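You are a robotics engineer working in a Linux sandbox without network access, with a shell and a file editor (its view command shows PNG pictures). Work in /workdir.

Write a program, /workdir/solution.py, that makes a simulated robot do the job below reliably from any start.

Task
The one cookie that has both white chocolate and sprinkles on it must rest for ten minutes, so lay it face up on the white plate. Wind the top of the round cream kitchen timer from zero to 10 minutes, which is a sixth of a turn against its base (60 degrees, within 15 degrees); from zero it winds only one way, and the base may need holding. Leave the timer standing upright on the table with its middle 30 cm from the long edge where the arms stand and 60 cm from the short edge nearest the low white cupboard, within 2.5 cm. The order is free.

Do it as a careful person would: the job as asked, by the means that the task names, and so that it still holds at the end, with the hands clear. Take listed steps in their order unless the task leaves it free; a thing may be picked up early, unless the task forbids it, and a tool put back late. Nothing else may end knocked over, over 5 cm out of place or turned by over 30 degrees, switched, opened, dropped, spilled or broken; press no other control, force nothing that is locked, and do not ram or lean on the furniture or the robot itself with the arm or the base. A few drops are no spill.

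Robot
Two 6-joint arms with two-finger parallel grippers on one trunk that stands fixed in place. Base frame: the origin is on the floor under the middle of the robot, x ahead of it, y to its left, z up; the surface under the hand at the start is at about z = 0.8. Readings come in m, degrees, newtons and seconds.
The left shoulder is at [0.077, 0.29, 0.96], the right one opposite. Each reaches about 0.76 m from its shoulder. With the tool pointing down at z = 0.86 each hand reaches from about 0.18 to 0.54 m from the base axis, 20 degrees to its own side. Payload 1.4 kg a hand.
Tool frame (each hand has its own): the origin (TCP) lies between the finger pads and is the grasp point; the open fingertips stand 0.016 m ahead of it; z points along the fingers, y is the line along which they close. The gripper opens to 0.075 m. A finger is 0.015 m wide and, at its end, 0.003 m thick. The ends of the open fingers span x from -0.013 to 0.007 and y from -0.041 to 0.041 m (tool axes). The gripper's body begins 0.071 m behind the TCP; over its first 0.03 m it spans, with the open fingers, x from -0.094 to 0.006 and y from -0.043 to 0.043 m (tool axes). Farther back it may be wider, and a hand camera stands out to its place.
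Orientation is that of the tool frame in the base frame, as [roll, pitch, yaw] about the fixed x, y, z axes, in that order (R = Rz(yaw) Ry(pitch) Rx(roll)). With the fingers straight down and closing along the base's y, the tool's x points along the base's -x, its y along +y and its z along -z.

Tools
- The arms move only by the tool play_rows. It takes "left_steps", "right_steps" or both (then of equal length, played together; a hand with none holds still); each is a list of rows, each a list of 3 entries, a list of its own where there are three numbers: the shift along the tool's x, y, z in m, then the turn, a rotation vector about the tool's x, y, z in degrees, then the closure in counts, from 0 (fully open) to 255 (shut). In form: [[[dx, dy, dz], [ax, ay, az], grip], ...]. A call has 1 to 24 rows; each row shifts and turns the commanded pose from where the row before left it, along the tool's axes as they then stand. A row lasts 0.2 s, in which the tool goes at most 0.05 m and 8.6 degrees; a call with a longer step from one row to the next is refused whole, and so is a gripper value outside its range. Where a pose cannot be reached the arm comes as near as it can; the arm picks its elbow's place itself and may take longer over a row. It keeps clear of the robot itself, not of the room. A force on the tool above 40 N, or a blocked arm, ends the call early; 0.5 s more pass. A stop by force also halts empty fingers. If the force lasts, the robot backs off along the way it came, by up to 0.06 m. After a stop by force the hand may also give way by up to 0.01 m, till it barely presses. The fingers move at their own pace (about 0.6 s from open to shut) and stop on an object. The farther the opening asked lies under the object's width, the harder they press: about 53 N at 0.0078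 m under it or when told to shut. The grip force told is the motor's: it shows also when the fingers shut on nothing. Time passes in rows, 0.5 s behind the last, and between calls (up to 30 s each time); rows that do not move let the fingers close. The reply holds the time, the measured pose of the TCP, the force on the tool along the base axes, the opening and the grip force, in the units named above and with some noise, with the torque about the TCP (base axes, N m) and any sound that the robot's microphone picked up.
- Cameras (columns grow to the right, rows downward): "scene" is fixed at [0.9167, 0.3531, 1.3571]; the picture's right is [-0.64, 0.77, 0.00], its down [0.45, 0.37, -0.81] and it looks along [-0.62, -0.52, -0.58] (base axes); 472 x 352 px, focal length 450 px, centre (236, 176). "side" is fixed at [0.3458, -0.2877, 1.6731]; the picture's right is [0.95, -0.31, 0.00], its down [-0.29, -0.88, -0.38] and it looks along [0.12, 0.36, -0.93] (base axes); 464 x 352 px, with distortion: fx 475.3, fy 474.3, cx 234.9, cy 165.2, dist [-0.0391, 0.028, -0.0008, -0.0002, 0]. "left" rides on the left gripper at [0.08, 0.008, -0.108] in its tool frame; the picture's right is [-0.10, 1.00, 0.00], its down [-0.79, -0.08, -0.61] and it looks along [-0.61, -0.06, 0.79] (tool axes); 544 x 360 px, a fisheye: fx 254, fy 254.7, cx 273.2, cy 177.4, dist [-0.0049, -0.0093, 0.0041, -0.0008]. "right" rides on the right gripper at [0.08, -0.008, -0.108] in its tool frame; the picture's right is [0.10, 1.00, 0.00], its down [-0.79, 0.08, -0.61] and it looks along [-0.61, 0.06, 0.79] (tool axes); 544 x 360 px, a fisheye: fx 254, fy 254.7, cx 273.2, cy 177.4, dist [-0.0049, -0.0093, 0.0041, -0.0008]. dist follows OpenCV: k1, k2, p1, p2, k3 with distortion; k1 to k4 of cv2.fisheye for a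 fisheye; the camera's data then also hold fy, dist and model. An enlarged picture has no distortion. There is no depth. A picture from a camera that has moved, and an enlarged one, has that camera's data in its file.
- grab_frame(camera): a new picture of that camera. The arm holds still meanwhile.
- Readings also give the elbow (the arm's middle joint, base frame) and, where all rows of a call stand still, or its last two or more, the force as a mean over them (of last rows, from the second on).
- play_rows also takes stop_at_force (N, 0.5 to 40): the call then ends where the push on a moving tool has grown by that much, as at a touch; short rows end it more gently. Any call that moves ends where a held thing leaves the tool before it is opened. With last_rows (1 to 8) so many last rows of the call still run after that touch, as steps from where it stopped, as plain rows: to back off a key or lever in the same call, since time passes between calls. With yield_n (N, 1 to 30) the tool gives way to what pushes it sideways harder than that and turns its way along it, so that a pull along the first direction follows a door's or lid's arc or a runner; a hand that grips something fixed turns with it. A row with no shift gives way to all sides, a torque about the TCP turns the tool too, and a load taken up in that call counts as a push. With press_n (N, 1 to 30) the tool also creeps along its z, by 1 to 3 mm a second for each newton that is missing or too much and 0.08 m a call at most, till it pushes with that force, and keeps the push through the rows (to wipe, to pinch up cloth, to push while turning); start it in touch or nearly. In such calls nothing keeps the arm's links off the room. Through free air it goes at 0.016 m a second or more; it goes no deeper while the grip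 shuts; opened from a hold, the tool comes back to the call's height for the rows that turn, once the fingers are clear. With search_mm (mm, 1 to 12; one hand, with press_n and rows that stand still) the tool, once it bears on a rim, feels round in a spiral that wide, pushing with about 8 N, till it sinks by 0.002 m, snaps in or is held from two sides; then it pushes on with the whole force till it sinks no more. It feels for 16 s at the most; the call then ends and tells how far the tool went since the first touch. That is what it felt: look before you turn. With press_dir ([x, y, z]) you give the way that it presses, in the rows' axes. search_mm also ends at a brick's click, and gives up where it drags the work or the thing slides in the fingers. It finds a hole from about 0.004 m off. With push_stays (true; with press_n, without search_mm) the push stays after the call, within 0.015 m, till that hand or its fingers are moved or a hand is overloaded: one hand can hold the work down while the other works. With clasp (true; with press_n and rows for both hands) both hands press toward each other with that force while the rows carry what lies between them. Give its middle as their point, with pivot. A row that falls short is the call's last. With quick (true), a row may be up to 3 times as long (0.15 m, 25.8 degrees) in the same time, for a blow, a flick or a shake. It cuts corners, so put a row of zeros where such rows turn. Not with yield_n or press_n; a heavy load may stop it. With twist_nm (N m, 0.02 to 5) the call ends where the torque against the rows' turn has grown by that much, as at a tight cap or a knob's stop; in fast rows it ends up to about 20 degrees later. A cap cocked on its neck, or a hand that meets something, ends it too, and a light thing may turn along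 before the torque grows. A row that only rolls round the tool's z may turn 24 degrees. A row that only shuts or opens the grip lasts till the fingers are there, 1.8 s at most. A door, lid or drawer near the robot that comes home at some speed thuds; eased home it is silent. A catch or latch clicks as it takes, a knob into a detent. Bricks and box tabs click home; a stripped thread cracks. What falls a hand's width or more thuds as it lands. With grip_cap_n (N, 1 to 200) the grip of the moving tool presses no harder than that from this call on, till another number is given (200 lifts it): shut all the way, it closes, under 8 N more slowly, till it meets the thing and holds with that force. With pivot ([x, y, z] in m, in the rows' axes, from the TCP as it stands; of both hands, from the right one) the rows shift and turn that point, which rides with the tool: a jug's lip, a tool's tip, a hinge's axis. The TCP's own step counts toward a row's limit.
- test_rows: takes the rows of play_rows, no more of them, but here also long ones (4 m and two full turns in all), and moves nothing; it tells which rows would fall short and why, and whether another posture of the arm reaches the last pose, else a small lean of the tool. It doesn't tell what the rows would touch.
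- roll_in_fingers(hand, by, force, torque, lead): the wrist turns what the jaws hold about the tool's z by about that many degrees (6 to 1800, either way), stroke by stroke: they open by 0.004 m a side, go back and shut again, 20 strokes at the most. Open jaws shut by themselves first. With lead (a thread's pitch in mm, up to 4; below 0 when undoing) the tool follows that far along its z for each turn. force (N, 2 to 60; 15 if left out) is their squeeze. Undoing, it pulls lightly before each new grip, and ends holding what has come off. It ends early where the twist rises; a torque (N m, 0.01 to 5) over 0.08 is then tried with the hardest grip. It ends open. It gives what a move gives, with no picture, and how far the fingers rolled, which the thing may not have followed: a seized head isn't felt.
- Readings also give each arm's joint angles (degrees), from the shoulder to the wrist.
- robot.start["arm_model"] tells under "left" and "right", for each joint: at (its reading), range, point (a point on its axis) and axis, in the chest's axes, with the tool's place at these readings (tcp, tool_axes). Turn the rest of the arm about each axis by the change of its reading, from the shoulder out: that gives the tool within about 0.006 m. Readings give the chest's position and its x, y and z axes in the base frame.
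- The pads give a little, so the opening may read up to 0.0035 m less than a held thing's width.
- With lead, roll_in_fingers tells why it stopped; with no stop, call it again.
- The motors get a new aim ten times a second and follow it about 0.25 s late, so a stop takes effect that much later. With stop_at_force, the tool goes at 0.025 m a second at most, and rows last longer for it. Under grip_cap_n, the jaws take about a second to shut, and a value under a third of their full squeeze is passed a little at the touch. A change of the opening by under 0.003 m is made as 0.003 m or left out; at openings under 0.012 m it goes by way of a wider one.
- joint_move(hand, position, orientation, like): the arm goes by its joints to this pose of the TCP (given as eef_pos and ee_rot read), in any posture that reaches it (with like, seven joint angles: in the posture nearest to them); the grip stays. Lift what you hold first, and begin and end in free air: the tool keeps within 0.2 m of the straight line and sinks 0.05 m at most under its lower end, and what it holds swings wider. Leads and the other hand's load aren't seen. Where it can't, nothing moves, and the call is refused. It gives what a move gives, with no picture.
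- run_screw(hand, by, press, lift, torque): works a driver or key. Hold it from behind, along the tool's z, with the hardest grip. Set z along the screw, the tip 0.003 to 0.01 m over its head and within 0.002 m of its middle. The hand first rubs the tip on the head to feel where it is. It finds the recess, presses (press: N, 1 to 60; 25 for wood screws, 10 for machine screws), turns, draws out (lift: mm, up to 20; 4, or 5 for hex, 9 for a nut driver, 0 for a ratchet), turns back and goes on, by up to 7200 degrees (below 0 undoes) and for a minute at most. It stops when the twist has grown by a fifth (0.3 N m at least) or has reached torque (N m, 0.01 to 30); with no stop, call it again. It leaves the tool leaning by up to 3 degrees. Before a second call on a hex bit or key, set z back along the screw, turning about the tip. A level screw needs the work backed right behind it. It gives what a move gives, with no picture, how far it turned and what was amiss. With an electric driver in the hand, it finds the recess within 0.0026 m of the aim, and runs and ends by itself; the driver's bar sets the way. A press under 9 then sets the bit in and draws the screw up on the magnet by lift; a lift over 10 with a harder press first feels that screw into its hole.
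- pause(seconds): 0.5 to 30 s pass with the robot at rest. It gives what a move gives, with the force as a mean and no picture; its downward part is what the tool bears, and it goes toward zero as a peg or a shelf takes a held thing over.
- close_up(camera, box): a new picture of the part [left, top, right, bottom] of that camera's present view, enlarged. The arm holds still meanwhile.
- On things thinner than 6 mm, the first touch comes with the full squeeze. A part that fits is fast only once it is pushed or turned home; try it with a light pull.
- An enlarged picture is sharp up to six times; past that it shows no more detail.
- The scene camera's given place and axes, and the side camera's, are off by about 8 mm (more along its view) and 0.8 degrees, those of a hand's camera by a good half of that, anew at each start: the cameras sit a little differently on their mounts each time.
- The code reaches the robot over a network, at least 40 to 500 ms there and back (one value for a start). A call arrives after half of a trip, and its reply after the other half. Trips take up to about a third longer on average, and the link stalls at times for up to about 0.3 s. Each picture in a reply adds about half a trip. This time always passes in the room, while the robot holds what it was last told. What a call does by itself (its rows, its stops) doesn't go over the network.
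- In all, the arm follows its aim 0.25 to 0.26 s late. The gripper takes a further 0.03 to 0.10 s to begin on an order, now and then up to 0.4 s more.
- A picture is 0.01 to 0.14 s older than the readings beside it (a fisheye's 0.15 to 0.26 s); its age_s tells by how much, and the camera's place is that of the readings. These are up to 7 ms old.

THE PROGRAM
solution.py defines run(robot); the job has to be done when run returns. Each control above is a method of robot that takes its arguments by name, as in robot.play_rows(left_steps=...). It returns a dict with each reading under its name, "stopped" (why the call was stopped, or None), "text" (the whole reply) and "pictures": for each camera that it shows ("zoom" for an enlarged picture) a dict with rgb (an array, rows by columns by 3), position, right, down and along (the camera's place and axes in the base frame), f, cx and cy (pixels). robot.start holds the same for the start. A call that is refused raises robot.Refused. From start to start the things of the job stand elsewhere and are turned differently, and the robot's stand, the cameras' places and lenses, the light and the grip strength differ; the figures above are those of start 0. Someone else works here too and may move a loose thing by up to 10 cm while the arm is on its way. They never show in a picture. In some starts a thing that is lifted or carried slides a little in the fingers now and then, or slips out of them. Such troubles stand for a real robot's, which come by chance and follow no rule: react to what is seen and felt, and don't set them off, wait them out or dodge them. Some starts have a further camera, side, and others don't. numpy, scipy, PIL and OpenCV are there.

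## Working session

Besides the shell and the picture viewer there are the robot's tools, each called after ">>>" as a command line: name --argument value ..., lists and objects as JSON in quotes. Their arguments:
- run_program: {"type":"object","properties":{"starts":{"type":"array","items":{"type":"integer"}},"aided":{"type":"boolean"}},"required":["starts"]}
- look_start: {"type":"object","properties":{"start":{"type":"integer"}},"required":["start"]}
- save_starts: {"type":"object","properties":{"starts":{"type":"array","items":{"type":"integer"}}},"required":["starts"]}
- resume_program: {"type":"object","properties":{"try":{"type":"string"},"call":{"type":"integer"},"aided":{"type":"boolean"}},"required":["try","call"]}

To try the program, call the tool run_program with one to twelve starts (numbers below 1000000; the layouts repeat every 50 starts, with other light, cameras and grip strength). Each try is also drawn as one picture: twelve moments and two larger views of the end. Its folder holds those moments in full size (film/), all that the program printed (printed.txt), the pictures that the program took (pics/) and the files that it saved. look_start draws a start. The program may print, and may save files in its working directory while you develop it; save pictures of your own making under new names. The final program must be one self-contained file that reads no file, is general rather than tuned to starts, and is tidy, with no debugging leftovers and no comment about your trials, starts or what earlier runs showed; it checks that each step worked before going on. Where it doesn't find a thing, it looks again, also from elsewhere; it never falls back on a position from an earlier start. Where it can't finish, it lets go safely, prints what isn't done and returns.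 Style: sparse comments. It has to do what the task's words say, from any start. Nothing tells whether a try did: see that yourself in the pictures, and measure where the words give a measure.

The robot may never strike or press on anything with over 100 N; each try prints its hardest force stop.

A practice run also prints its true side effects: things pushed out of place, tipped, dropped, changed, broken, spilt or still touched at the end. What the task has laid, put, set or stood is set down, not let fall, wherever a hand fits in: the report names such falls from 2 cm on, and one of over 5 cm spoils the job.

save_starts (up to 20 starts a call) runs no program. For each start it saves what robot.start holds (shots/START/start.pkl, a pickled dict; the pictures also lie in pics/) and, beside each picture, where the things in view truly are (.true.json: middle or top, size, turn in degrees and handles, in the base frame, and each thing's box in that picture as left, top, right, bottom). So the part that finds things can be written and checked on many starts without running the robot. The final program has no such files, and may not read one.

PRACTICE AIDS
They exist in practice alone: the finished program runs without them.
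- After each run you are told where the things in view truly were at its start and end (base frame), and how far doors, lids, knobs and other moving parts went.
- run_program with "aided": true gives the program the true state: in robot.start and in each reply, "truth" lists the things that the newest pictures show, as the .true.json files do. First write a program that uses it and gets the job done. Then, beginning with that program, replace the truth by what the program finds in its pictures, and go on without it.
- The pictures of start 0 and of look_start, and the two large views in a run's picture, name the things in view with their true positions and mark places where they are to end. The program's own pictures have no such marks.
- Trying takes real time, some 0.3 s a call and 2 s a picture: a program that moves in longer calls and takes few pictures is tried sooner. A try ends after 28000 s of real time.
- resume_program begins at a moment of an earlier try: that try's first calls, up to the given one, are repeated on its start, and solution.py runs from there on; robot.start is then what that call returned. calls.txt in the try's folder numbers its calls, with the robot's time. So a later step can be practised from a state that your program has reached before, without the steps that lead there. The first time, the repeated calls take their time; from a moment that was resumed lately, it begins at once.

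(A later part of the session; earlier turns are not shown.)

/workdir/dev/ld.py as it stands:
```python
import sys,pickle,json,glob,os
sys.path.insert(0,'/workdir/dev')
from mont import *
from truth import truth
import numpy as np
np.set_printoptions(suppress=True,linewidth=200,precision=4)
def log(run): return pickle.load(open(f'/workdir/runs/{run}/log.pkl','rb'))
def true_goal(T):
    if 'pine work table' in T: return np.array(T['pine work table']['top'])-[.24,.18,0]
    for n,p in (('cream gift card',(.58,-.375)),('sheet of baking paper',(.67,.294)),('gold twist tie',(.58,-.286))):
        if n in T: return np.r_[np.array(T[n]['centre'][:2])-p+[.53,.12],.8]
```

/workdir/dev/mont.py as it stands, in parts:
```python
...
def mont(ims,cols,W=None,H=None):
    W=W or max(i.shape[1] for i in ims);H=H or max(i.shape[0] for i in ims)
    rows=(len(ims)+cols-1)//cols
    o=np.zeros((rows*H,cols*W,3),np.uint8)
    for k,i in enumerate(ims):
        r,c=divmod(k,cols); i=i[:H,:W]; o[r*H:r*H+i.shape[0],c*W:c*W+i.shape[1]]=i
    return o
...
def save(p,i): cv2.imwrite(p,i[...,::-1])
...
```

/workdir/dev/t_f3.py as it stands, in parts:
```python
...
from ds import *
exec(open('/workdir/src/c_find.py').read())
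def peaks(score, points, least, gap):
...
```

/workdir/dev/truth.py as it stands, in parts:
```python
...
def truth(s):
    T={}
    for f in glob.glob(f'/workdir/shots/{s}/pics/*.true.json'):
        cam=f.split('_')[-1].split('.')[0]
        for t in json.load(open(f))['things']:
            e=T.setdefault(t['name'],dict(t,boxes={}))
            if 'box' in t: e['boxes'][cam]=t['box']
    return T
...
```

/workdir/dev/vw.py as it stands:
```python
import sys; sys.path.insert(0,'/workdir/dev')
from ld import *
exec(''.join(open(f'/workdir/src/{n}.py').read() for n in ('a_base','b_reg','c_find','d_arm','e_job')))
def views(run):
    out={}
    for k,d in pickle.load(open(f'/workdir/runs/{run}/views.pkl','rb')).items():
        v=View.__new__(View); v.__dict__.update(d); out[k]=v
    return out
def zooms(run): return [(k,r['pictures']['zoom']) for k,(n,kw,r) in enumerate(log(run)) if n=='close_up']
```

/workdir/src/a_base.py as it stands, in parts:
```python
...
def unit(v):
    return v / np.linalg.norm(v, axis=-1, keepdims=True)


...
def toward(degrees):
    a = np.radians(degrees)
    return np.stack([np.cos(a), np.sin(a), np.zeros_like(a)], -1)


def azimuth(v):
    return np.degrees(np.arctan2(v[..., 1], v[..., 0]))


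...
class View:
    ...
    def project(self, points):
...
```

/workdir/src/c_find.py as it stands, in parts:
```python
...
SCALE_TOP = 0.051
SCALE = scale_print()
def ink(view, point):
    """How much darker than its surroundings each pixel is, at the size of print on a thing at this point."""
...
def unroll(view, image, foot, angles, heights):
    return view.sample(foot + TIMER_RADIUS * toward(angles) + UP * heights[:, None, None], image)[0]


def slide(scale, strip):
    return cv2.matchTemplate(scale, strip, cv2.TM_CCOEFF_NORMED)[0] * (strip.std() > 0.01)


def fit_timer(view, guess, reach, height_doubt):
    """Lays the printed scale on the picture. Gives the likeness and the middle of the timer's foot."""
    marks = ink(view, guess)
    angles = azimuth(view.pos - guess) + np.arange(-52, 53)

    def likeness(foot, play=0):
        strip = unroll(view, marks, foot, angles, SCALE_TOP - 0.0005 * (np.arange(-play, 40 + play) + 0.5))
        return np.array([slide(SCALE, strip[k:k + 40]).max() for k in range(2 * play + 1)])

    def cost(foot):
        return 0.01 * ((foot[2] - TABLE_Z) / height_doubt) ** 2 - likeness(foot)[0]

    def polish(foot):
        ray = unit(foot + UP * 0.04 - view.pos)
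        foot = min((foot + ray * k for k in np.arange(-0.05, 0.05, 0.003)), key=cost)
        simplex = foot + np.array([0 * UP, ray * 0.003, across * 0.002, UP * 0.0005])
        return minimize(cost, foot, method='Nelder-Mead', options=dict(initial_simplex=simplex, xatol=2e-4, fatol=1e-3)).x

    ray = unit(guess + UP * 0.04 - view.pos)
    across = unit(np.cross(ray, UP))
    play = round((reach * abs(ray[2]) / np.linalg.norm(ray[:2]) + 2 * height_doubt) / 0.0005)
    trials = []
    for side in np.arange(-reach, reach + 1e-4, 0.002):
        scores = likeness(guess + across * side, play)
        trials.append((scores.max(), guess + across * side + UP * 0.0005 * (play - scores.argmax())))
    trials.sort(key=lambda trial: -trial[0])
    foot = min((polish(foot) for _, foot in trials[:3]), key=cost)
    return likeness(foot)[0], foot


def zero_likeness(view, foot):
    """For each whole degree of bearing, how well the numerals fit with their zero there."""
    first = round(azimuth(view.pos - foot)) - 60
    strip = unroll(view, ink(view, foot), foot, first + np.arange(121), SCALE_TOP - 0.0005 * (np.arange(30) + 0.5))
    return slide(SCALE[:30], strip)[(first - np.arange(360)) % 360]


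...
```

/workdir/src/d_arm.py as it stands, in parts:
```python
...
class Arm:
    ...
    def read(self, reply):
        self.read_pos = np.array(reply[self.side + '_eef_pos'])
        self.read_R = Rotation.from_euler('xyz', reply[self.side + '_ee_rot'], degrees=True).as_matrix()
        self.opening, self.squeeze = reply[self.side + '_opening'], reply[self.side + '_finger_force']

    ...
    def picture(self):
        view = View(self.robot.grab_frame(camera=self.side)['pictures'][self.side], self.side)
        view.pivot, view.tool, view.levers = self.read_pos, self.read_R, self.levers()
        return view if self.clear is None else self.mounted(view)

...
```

```bash
cd /workdir && head -50 runs/031_start8/trace.txt | cut -c1-220; python - <<'E'
exec(open('dev/vw.py').read())
L=log('031_start8')
ims=[lab(r['pictures'][kw['camera']]['rgb'],f"{k} {kw['camera']}") for k,(n,kw,r) in enumerate(L[:22]) if n=='grab_frame']
save('view/a.png',mont(ims,3))
E
```

```text
  1   0.0 park(left)
  1   0.0   move(left, [210.0, 380.0, 970.0], R(h0.0 t0.0 r0.0)) @ ([210.2, 380.2, 972.6] R(h-0.0 t0.5 r0.1)) o75.0/0.0 f[4.0, 0.5, 2.1]
  2   1.8 park(right)
  2   1.8   move(right, [210.0, -380.0, 970.0], R(h0.0 t0.0 r0.0)) @ ([210.3, -381.3, 971.3] R(h-0.3 t0.4 r-0.1)) o75.0/0.0 f[4.5, -1.3, 2.1]
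  3   3.9 survey() goal [478.5, 167.3, 800.0] offs [[1.0, 1.3, -2.3, 3.0, 1.6, 3.7], [-0.8, -0.6, 0.2, 0.5, -2.1, 1.6]]
  3   3.9   move(left, [360.0, 100.0, 980.0], R(h-40.0 t3.0 r0.0)) @ ([358.8, 100.6, 981.3] R(h-39.6 t3.7 r-0.0)) o75.0/0.0 f[-7.0, 4.7, -3.5]
  5   6.0   move(left, [480.0, 160.0, 990.0], R(h-10.0 t15.0 r0.0)) @ ([479.2, 156.8, 990.8] R(h-11.2 t15.2 r0.1)) o75.0/0.2 f[-3.6, 0.3, -1.3]
  7   7.7   move(left, [370.0, 310.0, 980.0], R(h35.0 t3.0 r0.0)) @ ([372.9, 309.9, 976.9] R(h35.1 t3.0 r0.7)) o75.0/0.0 f[3.2, -0.7, 2.3]
  9   9.8   park(left)
  9   9.8     move(left, [210.0, 380.0, 970.0], R(h0.0 t0.0 r0.0)) @ ([208.9, 380.0, 971.5] R(h0.5 t0.1 r-0.1)) o75.0/0.0 f[4.1, -1.0, 2.4]
 10  11.6   find_mount(left, (V0 V1 V2)) [-1.5, 1.0, 7.7]
 10  11.6   move(right, [360.0, -100.0, 980.0], R(h40.0 t3.0 r0.0)) @ ([355.9, -98.0, 980.6] R(h40.1 t3.5 r-0.3)) o75.0/0.1 f[-5.9, -4.6, -3.8]
 12  13.8   move(right, [480.0, -160.0, 990.0], R(h10.0 t15.0 r0.0)) @ ([481.9, -158.6, 992.2] R(h10.6 t14.9 r0.3)) o75.0/0.1 f[-11.2, -3.9, -5.8]
 14  15.5   move(right, [370.0, -310.0, 980.0], R(h-35.0 t3.0 r-0.0)) @ ([372.4, -310.8, 975.6] R(h-35.0 t3.2 r-0.5)) o75.0/0.1 f[6.3, -0.2, 3.0]
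 16  17.7   park(right)
 16  17.7     move(right, [210.0, -380.0, 970.0], R(h0.0 t0.0 r0.0)) @ ([209.7, -379.0, 971.9] R(h-0.4 t0.4 r-0.3)) o75.0/0.1 f[2.7, 0.3, 2.0]
 17  19.6   find_mount(right, (V3 V4 V5)) [6.5, 1.3, -5.8]
 18  19.6 find_things()
 19  19.6   find_plate(V6) -> [585.3, -144.7, 800.0]
 19  19.6   find_timer(V6) -> [514.0, 73.3, 800.0]
 19  19.6     sight_timer(V6, [505.8, 77.4, 800.0]) -> ([514.0, 73.3, 800.1] V7)
 20  19.6       fit_timer(V7, [505.8, 77.4, 800.0], 0.014, 0.002) -> (0.647 [514.0, 73.3, 800.1])
 20  19.6   find_cookie(V6) -> [445.5, -65.1, 800.0]
 20  19.6     sight_cookie(V6, [448.5, -64.1, 800.0], 0.290) -> (0.461 [445.5, -65.1, 800.0])
 21  19.6     sight_cookie(V6, [642.5, 289.9, 800.0], 0.290)
 22  19.6     sight_cookie(V6, [548.5, -380.1, 800.0], 0.290)
 23  19.6   park(left)
 23  19.6   park(right)
 23  19.6 carry_timer(203) !! Setback('the timer is no longer where it was')
 23  19.6   take_timer(W(left c0.0 [514.0, 73.3, 843.0] h-27 t18)) !! Setback('the timer is no longer where it was')
 23  19.6     glide(left, [483.7, 88.4, 901.8], R(h-26.5 t18.0 r0.0))
 23  19.6       move(left, [248.5, 336.0, 967.3], R(h-6.0 t3.2 r-2.6), 0.015, 6) @ ([242.0, 335.7, 966.0] R(h-6.0 t2.8 r-2.6)) o75.0/0.1 f[-0.6, 1.6, -0.1]
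 24  56.6       move(left, [287.7, 294.7, 956.4], R(h-9.5 t5.2 r-2.6), 0.015, 6) @ ([288.4, 294.3, 957.1] R(h-9.4 t5.5 r-2.4)) o75.0/0.2 f[-3.2, 2.6, 0.1]
 25  58.2       move(left, [326.9, 253.5, 945.4], R(h-13.0 t7.7 r-2.4), 0.015, 6) @ ([327.3, 253.7, 946.0] R(h-12.9 t7.5 r-2.5)) o75.0/0.1 f[-4.0, 0.9, -1.6]
 26  59.5       move(left, [366.1, 212.2, 934.5], R(h-16.4 t10.2 r-2.0), 0.015, 6) @ ([366.1, 212.0, 935.1] R(h-16.8 t10.0 r-1.8)) o75.0/0.0 f[-7.0, 2.8, -2.2]
 27  60.9       move(left, [405.3, 170.9, 923.6], R(h-19.8 t12.8 r-1.5), 0.015, 6) @ ([405.3, 172.6, 923.5] R(h-19.7 t12.9 r-1.4)) o75.0/0.1 f[-4.8, 2.8, -0.6]
 28  62.3       move(left, [444.5, 129.7, 912.7], R(h-23.2 t15.4 r-0.8), 0.015, 6) @ ([447.0, 129.4, 914.3] R(h-23.0 t15.6 r-0.6)) o75.0/0.0 f[-3.6, 3.5, 0.2]
 29  63.7       move(left, [483.7, 88.4, 901.8], R(h-26.5 t18.0 r0.0), 0.015, 6) @ ([484.3, 87.5, 901.9] R(h-26.5 t17.8 r0.1)) o75.0/0.0 f[-8.0, 5.6, -1.7]
 30  65.0     look(left) -> V8 err [-1.4, 11.5, -1.3] rest [-0.9, 2.7, -0.2] n4
 31  65.0     sight_timer(V8, [514.0, 73.3, 800.0])
 32  65.0       fit_timer(V9, [514.0, 73.3, 800.0], 0.014, 0.008) -> (0.367 [498.4, 69.8, 797.3])
 32  65.0 park(left)
 32  65.0   move(left, [210.0, 380.0, 970.0], R(h0.0 t0.0 r0.0)) @ ([213.1, 380.0, 969.8] R(h-0.5 t0.6 r0.6)) o75.0/0.1 f[2.9, -0.7, 1.2]
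 33  70.7 park(right)
 33  70.7 find_things()
 34  70.7   find_plate(V10) -> [585.3, -144.7, 800.0]
 34  70.7   find_timer(V10) -> [513.8, 73.2, 800.0]
 34  70.7     sight_timer(V10, [514.0, 73.3, 800.0]) -> ([513.8, 73.2, 800.1] V11)
 35  70.7       fit_timer(V11, [514.0, 73.3, 800.0], 0.014, 0.002) -> (0.660 [513.8, 73.2, 800.1])
 35  70.7   find_cookie(V10) -> [446.5, -65.1, 800.0]
```

View /workdir/view/a.png

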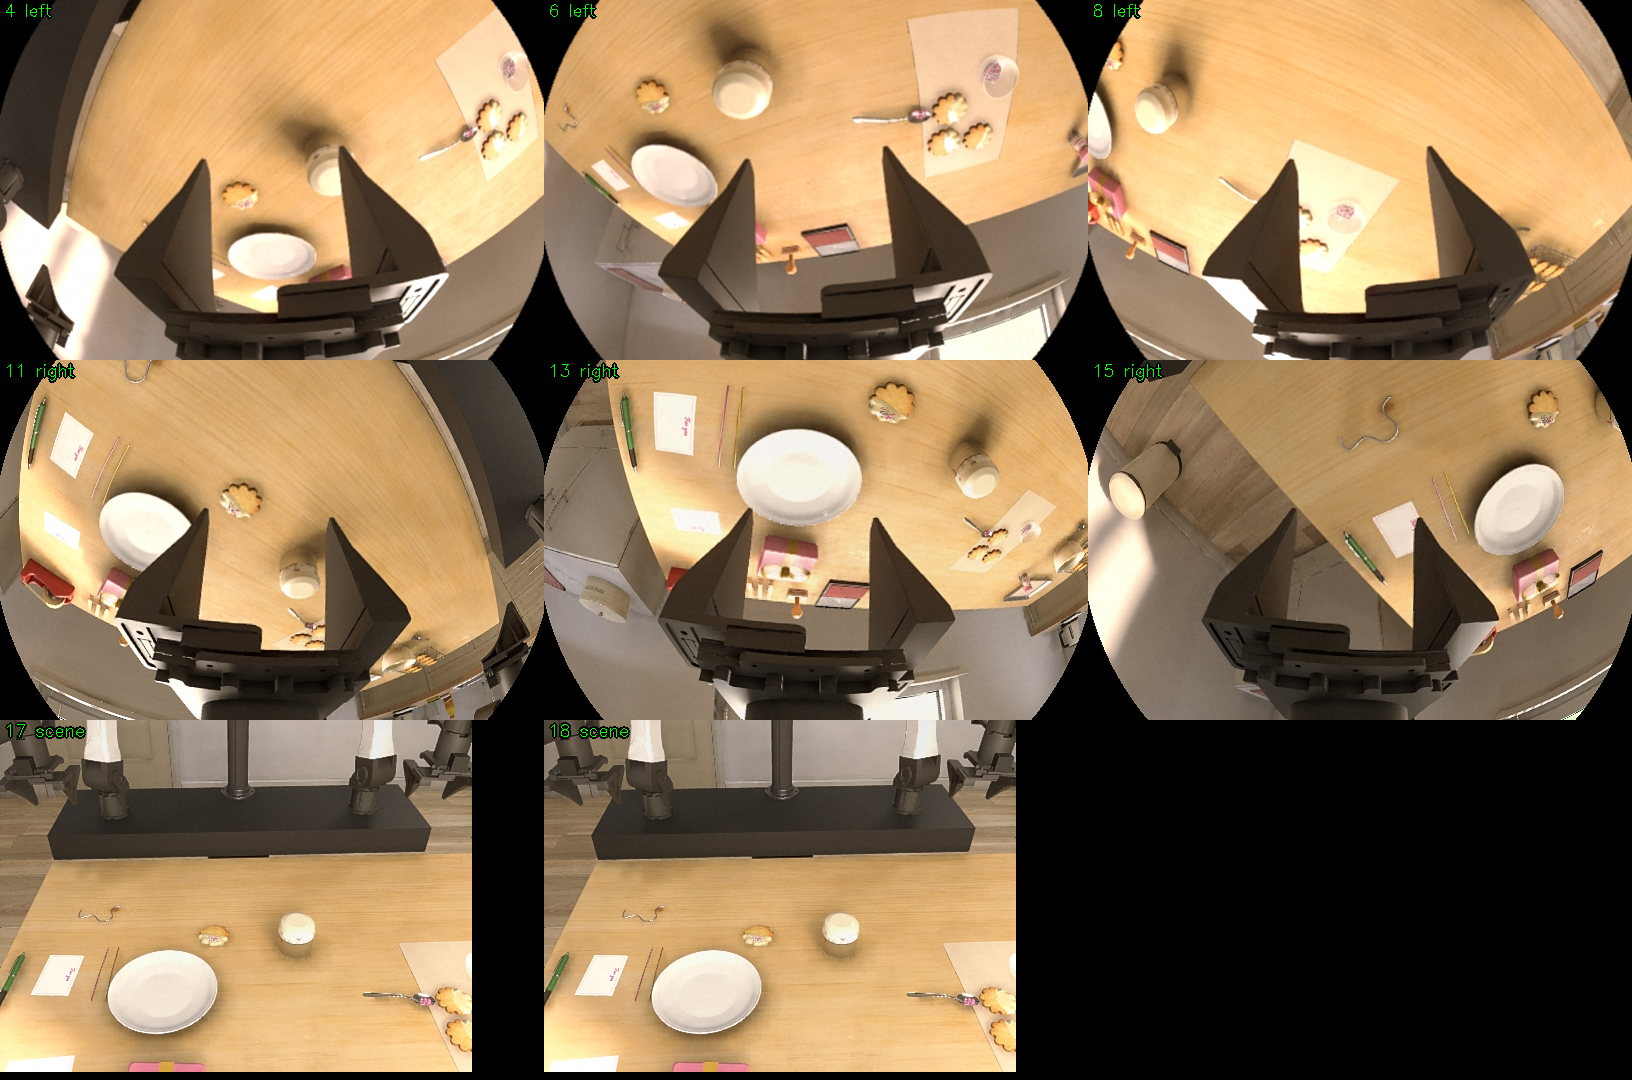

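```bash
cd /workdir && python - <<'E'
exec(open('dev/vw.py').read())
T=truth(8)
for n in ('kitchen timer','side plate','sprinkled dipped cookie'): print(n,T[n]['centre'])
V=views('031_start8')
print(V[6].pos,V[6].R, log('031_start8')[17][2]['pictures']['scene']['position'])
ims=[lab(V[k].rgb,k) for k in (7,8,9)]
save('view/a.png',mont(ims,3))
E
```

```text
kitchen timer [0.48, 0.078, 0.817]
side plate [0.585, -0.145, 0.81]
sprinkled dipped cookie [0.446, -0.066, 0.804]
[ 1.0863 -0.0492  1.3767] [[ 0.0393  0.6033 -0.7966]
 [ 0.9992 -0.0236  0.0314]
 [ 0.0001 -0.7972 -0.6037]] [ 1.0963 -0.046   1.386 ]
```

View /workdir/view/a.png

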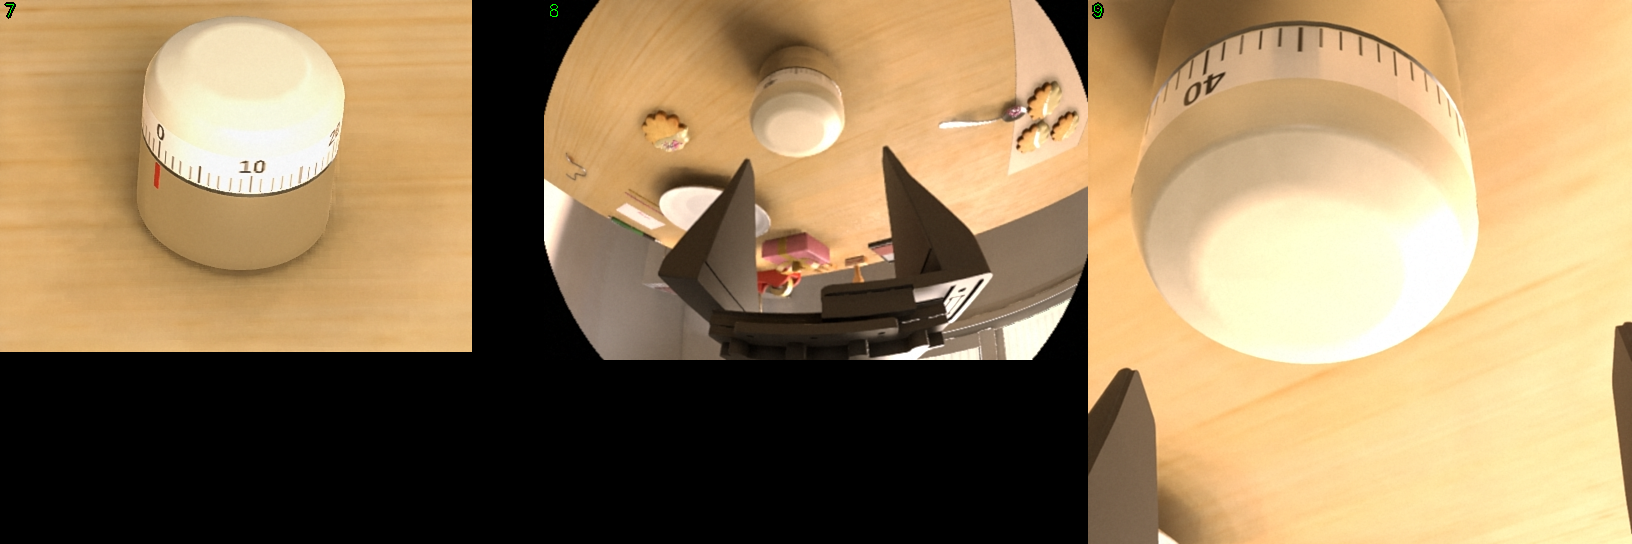

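```bash
cd /workdir && python - <<'E'
exec(open('dev/vw.py').read())
V=views('031_start8')
ims=[]
for k in (7,9):
    v=V[k]; im=v.rgb.copy()
    for foot,c in (([.48,.078,.8],(0,255,0)),([.514,.0733,.8],(255,0,0)),([.5058,.0774,.8],(0,0,255))):
        for h in (0,.035,.055):
            p=v.project(np.array(foot)+UP*h+.031*toward(np.arange(0,360,5.)))
            cv2.polylines(im,[p.astype(np.int32)],True,c,1)
    ims.append(im)
    print(fit_timer(v,np.array([.48,.078,.8]),.014,.002))
    ims.append(cv2.cvtColor((ink(v,np.array([.48,.078,.8]))*350).clip(0,255).astype(np.uint8),cv2.COLOR_GRAY2RGB))
save('view/a.png',mont(ims,2))
E
cat runs/031_start8/printed.txt | tail -30 | cut -c1-400
```

```text
(np.float32(0.8356312), array([0.4824, 0.08  , 0.8015]))
(np.float32(0.7826959), array([0.4801, 0.0809, 0.8016]))
Looking again: the timer is no longer where it was.
Looking again: the timer is no longer where it was.
Looking again: the timer is no longer where it was.
Looking again: the timer is no longer where it was.
Looking again: the timer is no longer where it was.
Looking again: the timer is no longer where it was.
Looking again: the timer is no longer where it was.
Looking again: the timer is no longer where it was.
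Looking again: the timer is no longer where it was.
Looking again: the timer is no longer where it was.
Looking again: the timer is no longer where it was.
Looking again: the timer is no longer where it was.
Looking again: the timer is no longer where it was.
Looking again: the timer is no longer where it was.
Stopped: too many setbacks. Not done: stand the timer at its place, lay the cookie on the plate, wind the timer.
```

View /workdir/view/a.png

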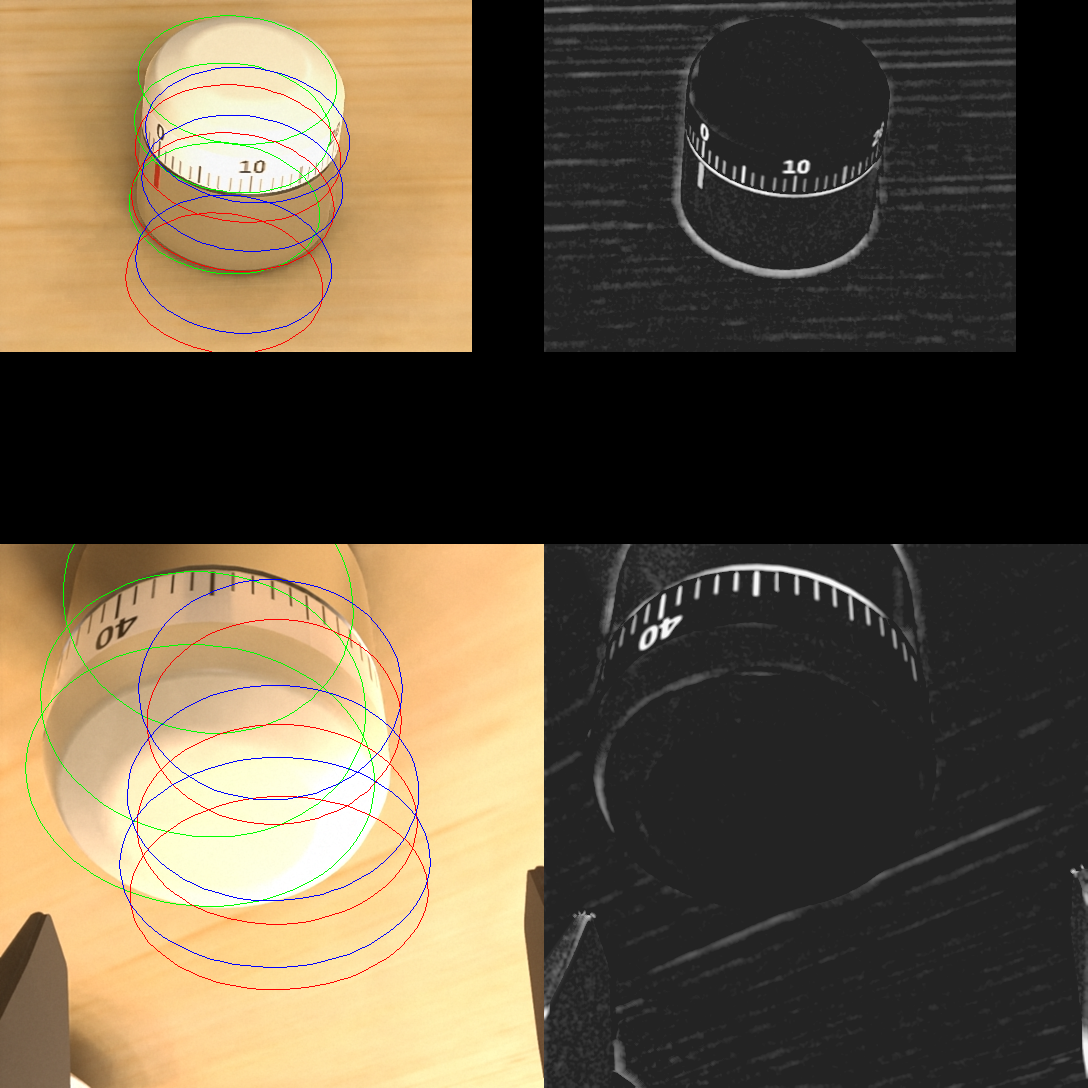

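```bash
cd /workdir && cat > dev/t_tm.py <<'E'
exec(open('/workdir/dev/vw.py').read())
import re,time
rng=np.random.default_rng(0)
cases=[]
for r in sorted(glob.glob('/workdir/runs/03[013-9]*/trace.txt')):
    run=r.split('/')[-2]; V=views(run); seen=set()
    for l in open(r):
        m=re.search(r'fit_timer\(V(\d+), (\[.*?\]), (\S+), (\S+)\) -> \((\S+) (\[.*?\])\)',l)
        if m:
            foot=np.array(eval(m[6]))/1000; v=V[int(m[1])]
            key=(v.camera,tuple((foot*100).round()),tuple((v.pos*50).round()))
            if key in seen: continue
            seen.add(key); cases.append((run,int(m[1]),v,np.array(eval(m[2]))/1000,float(m[4]),float(m[5]),foot))
print(len(cases))
for run,k,v,g,hd,l0,f0 in cases[int(sys.argv[1])::int(sys.argv[2])]:
    t=time.time(); l,f=fit_timer(v,g,hd); t=time.time()-t
    print(run,k,v.camera,'old %.2f'%l0,'new %.2f'%l,'d',((f-f0)*1000).round(1),'g',((g-f)*1000).round(0),'%.1fs'%t)
E
python - <<'E'
import re
s=open('/workdir/src/c_find.py').read()
a=s.index('def fit_timer'); b=s.index('def zero_likeness')
new='''def fit_timer(view, guess, height_doubt):
    """Lays the printed scale on the picture. Gives the likeness of its ticks and the middle of the timer's foot."""
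    marks = ink(view, guess)
    angles = azimuth(view.pos - guess) + np.arange(-52, 53)

    def strip(foot, play=0):
        return unroll(view, marks, foot, angles, SCALE_TOP - 0.0005 * (np.arange(-play, 40 + play) + 0.5))

    def cost(foot):
        return 0.01 * ((foot[2] - TABLE_Z) / height_doubt) ** 2 - slide(SCALE, strip(foot)).max()

    def polish(foot):
        ray = unit(foot + UP * 0.04 - view.pos)
        foot = min((foot + ray * k for k in np.arange(-0.07, 0.07, 0.003)), key=cost)
        simplex = foot + np.array([0 * UP, ray * 0.003, across * 0.002, UP * 0.0005])
        foot = minimize(cost, foot, method='Nelder-Mead', options=dict(initial_simplex=simplex, xatol=2e-4, fatol=1e-3)).x
        return slide(upright(SCALE), upright(strip(foot))).max(), foot

    across, play, trials = unit(np.cross(guess - view.pos, UP)), 56, []
    for side in np.arange(-0.014, 0.0141, 0.002):
        tall = strip(guess + across * side, play)
        scores = np.array([slide(SCALE, tall[k:k + 40]).max() for k in range(2 * play + 1)])
        for _ in range(2):
            k = scores.argmax()
            trials.append((scores[k], guess + across * side + UP * 0.0005 * (play - k)))
            scores[max(k - 12, 0):k + 12] = 0
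    trials.sort(key=lambda trial: -trial[0])
    return max((polish(foot) for _, foot in trials[:4]), key=lambda fit: fit[0] - cost(fit[1]))


'''
s=s[:a]+new+s[b:]
s=s.replace('''def fit_timer(''','''def upright(strip):
    return strip - strip.mean(1, keepdims=True)


def fit_timer(''')
open('/workdir/src/c_find.py','w').write(s)
E
(python dev/t_tm.py 0 2 > /tmp/a0 & python dev/t_tm.py 1 2 > /tmp/a1; wait); sort /tmp/a0 /tmp/a1
```

```text
030_start0 11 left old 0.87 new 0.82 d [ 0.1 -0.  -0. ] g [ 2. -1. -0.] 2.1s
030_start0 13 left old 0.86 new 0.82 d [0. 0. 0.] g [-2.  0. -0.] 2.1s
030_start0 15 left old 0.86 new 0.82 d [-0.   0.1 -0. ] g [-0.  0.  0.] 2.1s
030_start0 17 left old 0.86 new 0.80 d [0.1 0.  0. ] g [ 3.  3. -1.] 2.6s
030_start0 19 scene old 0.81 new 0.79 d [-0.   0.  -0.1] g [-8.  3. -1.] 1.9s
030_start0 27 left old 0.84 new 0.80 d [ 0. -0.  0.] g [ 3. -2. -0.] 3.0s
030_start0 29 left old 0.83 new 0.80 d [-0.1  0.3  0. ] g [ 1. -1. -1.] 2.6s
030_start0 31 left old 0.85 new 0.79 d [ 0.1  0.1 -0.1] g [-0.  1.  0.] 2.3s
030_start0 33 left old 0.84 new 0.80 d [-0.1  0.   0.1] g [-0. -0. -1.] 2.5s
030_start0 37 scene old 0.80 new 0.79 d [-0.1 -0.1 -0.1] g [ 3. -2. -1.] 2.1s
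030_start0 7 scene old 0.38 new 0.04 d [-0.4  0.3  0.3] g [-14.  -7.   0.] 2.2s
030_start0 8 scene old 0.42 new 0.01 d [-0.3  0.  -0.1] g [-13.  -8.   0.] 2.3s
030_start0 9 scene old 0.83 new 0.80 d [0.1 0.  0.1] g [ 0. -2. -1.] 2.1s
031_start1 11 left old 0.86 new 0.79 d [ 0.2 -0.1 -0.1] g [-0.  0.  0.] 2.3s
031_start1 13 left old 0.86 new 0.78 d [-0.   0.  -0.1] g [0. 0. 0.] 2.9s
031_start1 15 left old 0.83 new 0.73 d [-0. -0.  0.] g [1. 2. 2.] 2.2s
031_start1 17 scene old 0.71 new 0.55 d [-0.  -0.  -0.1] g [-3.  1. -1.] 2.2s
031_start1 29 left old 0.86 new 0.80 d [ 0. -0. -0.] g [ 1. -0. -1.] 2.9s
031_start1 31 left old 0.84 new 0.79 d [ 0.1  0.  -0.1] g [ 1. -1. -1.] 2.3s
031_start1 33 left old 0.84 new 0.77 d [ 0.1  0.  -0. ] g [-0.  0.  0.] 2.0s
031_start1 35 left old 0.84 new 0.77 d [ 0.1  0.  -0.1] g [-0. -1.  0.] 2.0s
031_start1 39 left old 0.77 new 0.72 d [-0.1  0.1  0.1] g [ 2.  1. -1.] 1.9s
031_start1 41 left old 0.83 new 0.74 d [-0.1  0.   0. ] g [-1. -0. -0.] 1.9s
031_start1 43 left old 0.83 new 0.75 d [0. 0. 0.] g [-0. -0.  0.] 1.9s
031_start1 45 left old 0.85 new 0.79 d [-0.  -0.   0.1] g [ 4. -1. -1.] 2.2s
031_start1 47 left old 0.77 new 0.73 d [-0.1  0.  -0. ] g [ 4. -1. -1.] 2.2s
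031_start1 49 left old 0.83 new 0.75 d [ 0. -0. -0.] g [-0. -0.  0.] 2.1s
031_start1 51 left old 0.82 new 0.76 d [ 0.  -0.   0.1] g [-0. -0.  0.] 2.3s
031_start1 53 left old 0.86 new 0.80 d [0. 0. 0.] g [ 2.  2. -1.] 2.4s
031_start1 61 scene old 0.79 new 0.81 d [0.  0.  0.1] g [-0.  2. -1.] 1.9s
031_start1 63 left old 0.84 new 0.78 d [0. 0. 0.] g [ 1. -1. -1.] 2.2s
031_start1 7 scene old 0.60 new 0.76 d [ 1.4 -0.   0.6] g [12.  8. -1.] 1.9s
031_start1 9 left old 0.84 new 0.77 d [-0.   0.   0.1] g [-1. -0. -1.] 1.9s
031_start2 11 left old 0.34 new 0.52 d [ 0.2 -0.5 -0.2] g [-23.  10.  -5.] 2.0s
031_start2 13 scene old 0.19 new 0.23 d [ 3.5 17.4 -0.3] g [-4. -2.  0.] 1.8s
031_start2 14 scene old 0.82 new 0.79 d [-0. -0.  0.] g [ 4. -2. -0.] 2.7s
031_start2 16 right old 0.86 new 0.80 d [ 0.2 -0.1 -0.1] g [ 0. -1. -1.] 1.9s
031_start2 18 right old 0.89 new 0.82 d [ 0.1 -0.  -0. ] g [-0.  1. -0.] 2.1s
031_start2 20 right old 0.88 new 0.82 d [ 0.1 -0.  -0.1] g [-0. -1.  1.] 1.8s
031_start2 22 scene old 0.27 new 0.31 d [7.4 1.  0. ] g [ 5. -7. -0.] 1.8s
031_start2 23 scene old 0.79 new 0.78 d [0.1 0.1 0.2] g [ 0. -3. -0.] 2.0s
031_start2 25 right old 0.87 new 0.81 d [-0.  0.  0.] g [ 1. -1. -0.] 2.2s
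031_start2 27 right old 0.88 new 0.80 d [-0.2  0.1  0.1] g [ 0. -0. -0.] 2.2s
031_start2 29 right old 0.88 new 0.81 d [ 0.1  0.  -0. ] g [-0.  0.  0.] 2.1s
031_start2 31 right old 0.83 new 0.74 d [-0.1 -0.   0.1] g [ -8.   6. -10.] 2.3s
031_start2 33 scene old 0.64 new 0.77 d [0.1 0.1 0.2] g [-0. -3. -0.] 1.9s
031_start2 41 left old 0.82 new 0.80 d [-0.   0.1  0.1] g [ 1. -2. -1.] 2.2s
031_start2 43 left old 0.81 new 0.82 d [-0.   0.   0.1] g [ 0. -0. -1.] 2.2s
031_start2 45 left old 0.86 new 0.82 d [-0. -0.  0.] g [-0.  0. -1.] 2.1s
031_start2 47 left old 0.83 new 0.82 d [-0.1 -0.   0.1] g [ 0. -0.  1.] 2.4s
031_start2 51 left old 0.77 new 0.81 d [ 0.1 -0.   0. ] g [ 1.  3. -1.] 2.3s
031_start2 53 left old 0.85 new 0.81 d [-0.1  0.  -0. ] g [-1.  1. -1.] 2.3s
031_start2 55 left old 0.81 new 0.82 d [-0. -0. -0.] g [ 1. -1.  1.] 2.1s
031_start2 57 left old 0.82 new 0.79 d [-0.   0.1  0.1] g [ 2. -0. -0.] 2.0s
031_start2 7 scene old 0.79 new 0.79 d [ 0.  -0.1 -0.1] g [-0. -1. -0.] 2.2s
031_start2 9 left old 0.87 new 0.83 d [ 0.1 -0.1 -0.1] g [-0. -1. -0.] 2.2s
031_start3 11 left old 0.85 new 0.80 d [-0. -0. -0.] g [0. 1. 0.] 2.1s
031_start3 13 left old 0.83 new 0.78 d [-0.  0.  0.] g [ 0. -1. -0.] 2.3s
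031_start3 15 left old 0.82 new 0.73 d [-0.  -0.   0.1] g [ 1.  7. -8.] 2.5s
031_start3 17 scene old 0.86 new 0.82 d [-0.   0.   0.1] g [-3. -1. -1.] 2.3s
031_start3 7 scene old 0.76 new 0.63 d [-0.7  0.5 -0.3] g [11.  6. -1.] 2.1s
031_start3 9 left old 0.82 new 0.78 d [ 0.  0. -0.] g [ 0. -1. -1.] 2.3s
031_start4 10 left old 0.87 new 0.80 d [-0. -0. -0.] g [-0. -1. -0.] 2.4s
031_start4 12 left old 0.87 new 0.80 d [ 0.2 -0.   0.1] g [ 0.  1. -0.] 2.3s
031_start4 14 left old 0.87 new 0.80 d [ 0.1 -0.1  0. ] g [ 1. -1. -1.] 2.3s
031_start4 16 left old 0.79 new 0.65 d [0.5 0.3 0.2] g [-9. -5. -8.] 2.7s
031_start4 18 scene old 0.50 new 0.55 d [-6.9 -9.1  1. ] g [-1. -0. -1.] 2.2s
031_start4 20 scene old 0.33 new 0.04 d [11.  -0.6 -0.1] g [  0. -15.   0.] 2.4s
031_start4 21 scene old 0.34 new 0.03 d [-0.2  0.2  0.2] g [ -5. -15.  -0.] 2.1s
031_start4 22 scene old 0.17 new 0.46 d [ 28.6 -37.1  -0.1] g [-13.  23.   0.] 2.2s
031_start4 23 scene old 0.36 new 0.19 d [-0.  -0.  -0.1] g [11.  5. -0.] 2.1s
031_start4 24 scene old 0.28 new 0.46 d [0.1 0.4 0.1] g [12.  4. -0.] 1.8s
031_start4 25 scene old 0.19 new 0.19 d [-20.5   3.   -0.1] g [11. -3.  0.] 2.0s
031_start4 26 scene old 0.33 new 0.51 d [ 0. -0. -0.] g [-7.  7.  0.] 1.8s
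031_start4 27 scene old 0.32 new 0.42 d [0.1 0.1 0.2] g [-6. -1. -0.] 1.9s
031_start4 28 scene old 0.32 new 0.46 d [ 1.3  0.6 -0.1] g [-1. 13.  0.] 1.7s
031_start4 30 left old 0.85 new 0.79 d [-0.1 -0.1  0.1] g [-0. -1. -2.] 2.5s
031_start4 7 scene old 0.34 new 0.05 d [0. 0. 0.] g [ -0. -15.  -0.] 2.1s
031_start4 8 scene old 0.75 new 0.73 d [0.1 0.1 0.3] g [ 3. -0. -1.] 2.2s
031_start5 11 left old 0.33 new 0.12 d [103.7 -73.8  -5.4] g [-103.   76.    1.] 2.4s
031_start5 13 scene old 0.24 new 0.42 d [-3.3 -0.2  0.3] g [-13.   7.   0.] 1.9s
031_start5 14 scene old 0.83 new 0.79 d [ 0.1 -0.2  0.4] g [ 11. -12.  -1.] 2.2s
031_start5 16 left old 0.86 new 0.78 d [-0.1  0.1  0. ] g [ -2.   6. -10.] 2.2s
031_start5 18 left old 0.86 new 0.77 d [-0.1  0.   0. ] g [ 0. -0. -1.] 2.1s
031_start5 20 left old 0.86 new 0.77 d [-0.  0. -0.] g [-1. -0. -1.] 2.2s
031_start5 22 left old 0.81 new 0.69 d [ 0. -0.  0.] g [-1. -0.  1.] 2.4s
031_start5 24 scene old 0.85 new 0.80 d [ 0.1  0.  -0. ] g [-3. -2. -1.] 2.4s
031_start5 7 scene old 0.33 new 0.46 d [ 11.5 -24.6  -0.2] g [-0.  3. -0.] 1.8s
031_start5 8 scene old 0.26 new 0.35 d [ 6.5 -6.  -0.5] g [ 3. -0.  0.] 2.2s
031_start5 9 scene old 0.82 new 0.78 d [ 0.  -0.1  0.3] g [ 11. -13.  -1.] 1.8s
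031_start6 11 left old 0.84 new 0.80 d [-0. -0. -0.] g [-1.  0. -0.] 2.7s
031_start6 13 left old 0.83 new 0.79 d [-0. -0.  0.] g [ 0.  0. -0.] 2.1s
031_start6 15 left old 0.82 new 0.79 d [-0.1 -0.   0.1] g [5. 2. 6.] 2.9s
031_start6 17 scene old 0.84 new 0.79 d [0. 0. 0.] g [-2.  1.  0.] 3.2s
031_start6 7 scene old 0.86 new 0.81 d [-0.  0. -0.] g [ 2.  1. -0.] 2.0s
031_start6 9 left old 0.79 new 0.78 d [ 0.  0. -0.] g [ 0. -1.  0.] 2.4s
031_start7 11 left old 0.86 new 0.83 d [-0.1  0.1  0.1] g [-0. -0.  0.] 2.6s
031_start7 13 left old 0.86 new 0.83 d [-0.   0.1 -0.1] g [-0.  0.  0.] 2.6s
031_start7 15 left old 0.85 new 0.79 d [ 0.1 -0.4  0. ] g [-1.  4.  9.] 2.4s
031_start7 17 scene old 0.84 new 0.75 d [-0.  -0.1  0. ] g [-5.  4. -1.] 2.2s
031_start7 7 scene old 0.83 new 0.74 d [ 0.  -0.   0.1] g [ 6.  1. -0.] 3.1s
031_start7 9 left old 0.86 new 0.83 d [ 0.1 -0.1 -0. ] g [ 1. -1. -1.] 2.6s
031_start8 13 left old 0.47 new 0.44 d [10.7 -8.9 -0.7] g [ 4. 11.  3.] 2.9s
031_start8 33 left old 0.39 new 0.41 d [30.1  3.3  5.1] g [-17.   1.   2.] 3.3s
031_start8 53 left old 0.49 new 0.07 d [ 0.  -0.1  0. ] g [19. -0. -4.] 2.7s
031_start8 7 scene old 0.65 new 0.75 d [-31.5   6.4   1.6] g [23. -2. -2.] 3.5s
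031_start8 9 left old 0.37 new 0.40 d [31.3  5.2 -0.1] g [-16.  -2.   3.] 2.3s
107
107
```

```bash
cd /workdir && python - <<'E'
exec(open('dev/vw.py').read())
ims=[]
for run,k,g in (('031_start4',18,None),('031_start1',17,None),('031_start3',7,None),('031_start2',11,None)):
    V=views(run); v=V[k]
    l=[l for l in open(f'runs/{run}/trace.txt') if f'fit_timer(V{k},' in l][0]; print(l.strip())
    import re
    g=np.array(eval(re.search(r'(\[.*?\])',l)[1]))/1000
    s,foot=fit_timer(v,g,.002 if v.camera=='scene' else .008); print(s,foot)
    im=v.rgb.copy()
    for h in (0,.035):
        p=v.project(np.array(foot)+UP*h+.031*toward(np.arange(0,360,10.)))
        for q in p: cv2.circle(im,tuple(q.astype(int).tolist()),1,(0,255,0),-1)
    ims.append(im)
save('view/a.png',mont(ims,4,472,400))
E
```

```text
67 111.3       fit_timer(V18, [532.5, 169.7, 800.0], 0.014, 0.002) -> (0.503 [540.9, 179.2, 799.9])
0.5519024 [0.534  0.1701 0.8009]
64 124.0       fit_timer(V17, [525.0, 117.6, 800.0], 0.014, 0.002) -> (0.707 [528.2, 116.8, 800.6])
0.54879534 [0.5282 0.1168 0.8005]
20  23.3       fit_timer(V7, [455.0, 100.5, 800.0], 0.014, 0.002) -> (0.764 [444.6, 94.5, 800.9])
0.63356787 [0.4439 0.095  0.8006]
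37  72.6       fit_timer(V11, [568.0, 15.7, 800.6], 0.014, 0.008) -> (0.337 [590.9, 6.3, 805.6])
0.5208819 [0.5911 0.0058 0.8054]
```

View /workdir/view/a.png

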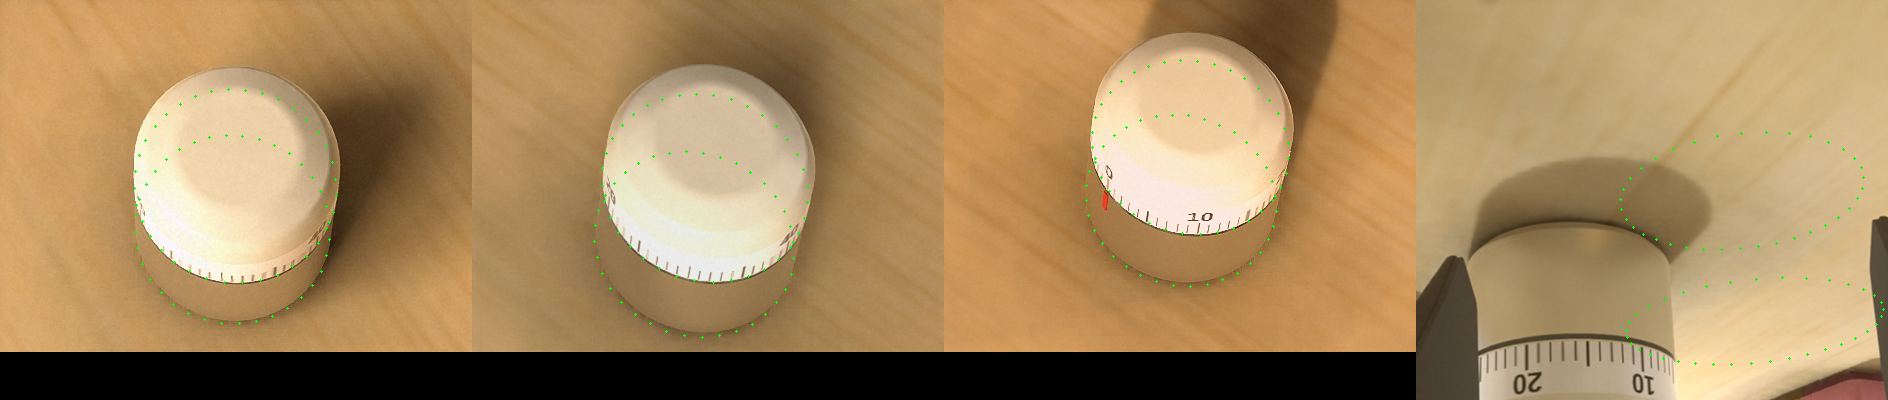

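```bash
cd /workdir && python - <<'E'
s=open('/workdir/src/c_find.py').read()
s=s.replace('''        return slide(upright(SCALE), upright(strip(foot))).max(), foot
''','''        return np.minimum(slide(SCALE, strip(foot)), slide(upright(SCALE), upright(strip(foot)))).max(), foot
''').replace("key=lambda fit: fit[0] - cost(fit[1]))","key=lambda fit: fit[0])").replace("Gives the likeness of its ticks and","Gives the likeness and")
s=s.replace('''def upright(strip):
''','''def upright(strip):
    """The ticks and numerals alone, as any dark rim looks like the line under them."""
''')
open('/workdir/src/c_find.py','w').write(s)
E
(python dev/t_tm.py 0 2 > /tmp/a0 & python dev/t_tm.py 1 2 > /tmp/a1; wait); cat /tmp/a0 /tmp/a1 | awk '$7<0.7' | sort -k7 
```

```text
107
107
030_start0 8 scene old 0.42 new 0.01 d [-0.3  0.  -0.1] g [-13.  -8.   0.] 2.5s
031_start4 21 scene old 0.34 new 0.03 d [8.8 0.  0.1] g [-14. -15.   0.] 2.2s
030_start0 7 scene old 0.38 new 0.04 d [-0.4  0.3  0.3] g [-14.  -7.   0.] 3.6s
031_start4 20 scene old 0.33 new 0.04 d [11.  -0.6 -0.1] g [  0. -15.   0.] 2.0s
031_start4 7 scene old 0.34 new 0.05 d [-0.1 -0.3 -0.2] g [ -0. -14.   0.] 2.1s
031_start8 53 left old 0.49 new 0.07 d [ 0.  -0.1  0. ] g [19. -0. -4.] 2.5s
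031_start5 11 left old 0.33 new 0.12 d [103.2 -73.5  -5.3] g [-103.   76.    1.] 2.5s
031_start4 25 scene old 0.19 new 0.19 d [-20.5   3.   -0.1] g [11. -3.  0.] 2.1s
031_start4 23 scene old 0.36 new 0.20 d [ 8.  -0.5  0.1] g [ 3.  6. -0.] 2.3s
031_start2 13 scene old 0.19 new 0.22 d [ 3.5 17.4 -0.3] g [-4. -2.  0.] 2.0s
031_start5 8 scene old 0.26 new 0.25 d [ 6.5 -6.  -0.5] g [ 3. -0.  0.] 2.1s
031_start5 13 scene old 0.24 new 0.25 d [5.7 0.1 0.6] g [-22.   7.  -0.] 2.0s
031_start2 22 scene old 0.27 new 0.25 d [7.4 1.  0. ] g [ 5. -7. -0.] 2.0s
031_start8 33 left old 0.39 new 0.27 d [30.1  3.3  5.1] g [-17.   1.   2.] 2.3s
031_start5 7 scene old 0.33 new 0.28 d [-1.4 -8.7 -0.7] g [ 13. -13.   0.] 2.2s
031_start4 24 scene old 0.28 new 0.28 d [0.1 0.4 0.1] g [12.  4. -0.] 1.9s
031_start8 9 left old 0.37 new 0.28 d [31.3  5.2 -0.1] g [-16.  -2.   3.] 2.2s
031_start8 13 left old 0.47 new 0.29 d [10.7 -8.9 -0.7] g [ 4. 11.  3.] 2.3s
031_start4 28 scene old 0.32 new 0.32 d [ 1.3  0.6 -0.1] g [-1. 13.  0.] 2.0s
031_start4 27 scene old 0.32 new 0.32 d [0.1 0.1 0.2] g [-6. -1. -0.] 2.0s
031_start4 26 scene old 0.33 new 0.33 d [ -4.2 -15.4  -0.3] g [-3. 22.  0.] 2.0s
031_start2 11 left old 0.34 new 0.34 d [ 0.2 -0.5 -0.2] g [-23.  10.  -5.] 3.0s
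031_start4 22 scene old 0.17 new 0.36 d [ 33.9 -40.8   0.6] g [-18.  27.  -0.] 2.1s
031_start1 17 scene old 0.71 new 0.55 d [-0.  -0.  -0.1] g [-3.  1. -1.] 2.7s
031_start4 18 scene old 0.50 new 0.55 d [-6.9 -9.1  1. ] g [-1. -0. -1.] 2.0s
031_start3 7 scene old 0.76 new 0.63 d [-0.7  0.5 -0.3] g [11.  6. -1.] 2.2s
031_start2 33 scene old 0.64 new 0.64 d [0.1 0.1 0.2] g [-0. -3. -0.] 2.2s
031_start4 16 left old 0.79 new 0.65 d [0.5 0.3 0.2] g [-9. -5. -8.] 2.7s
031_start5 22 left old 0.81 new 0.69 d [ 0. -0.  0.] g [-1. -0.  1.] 2.1s
```

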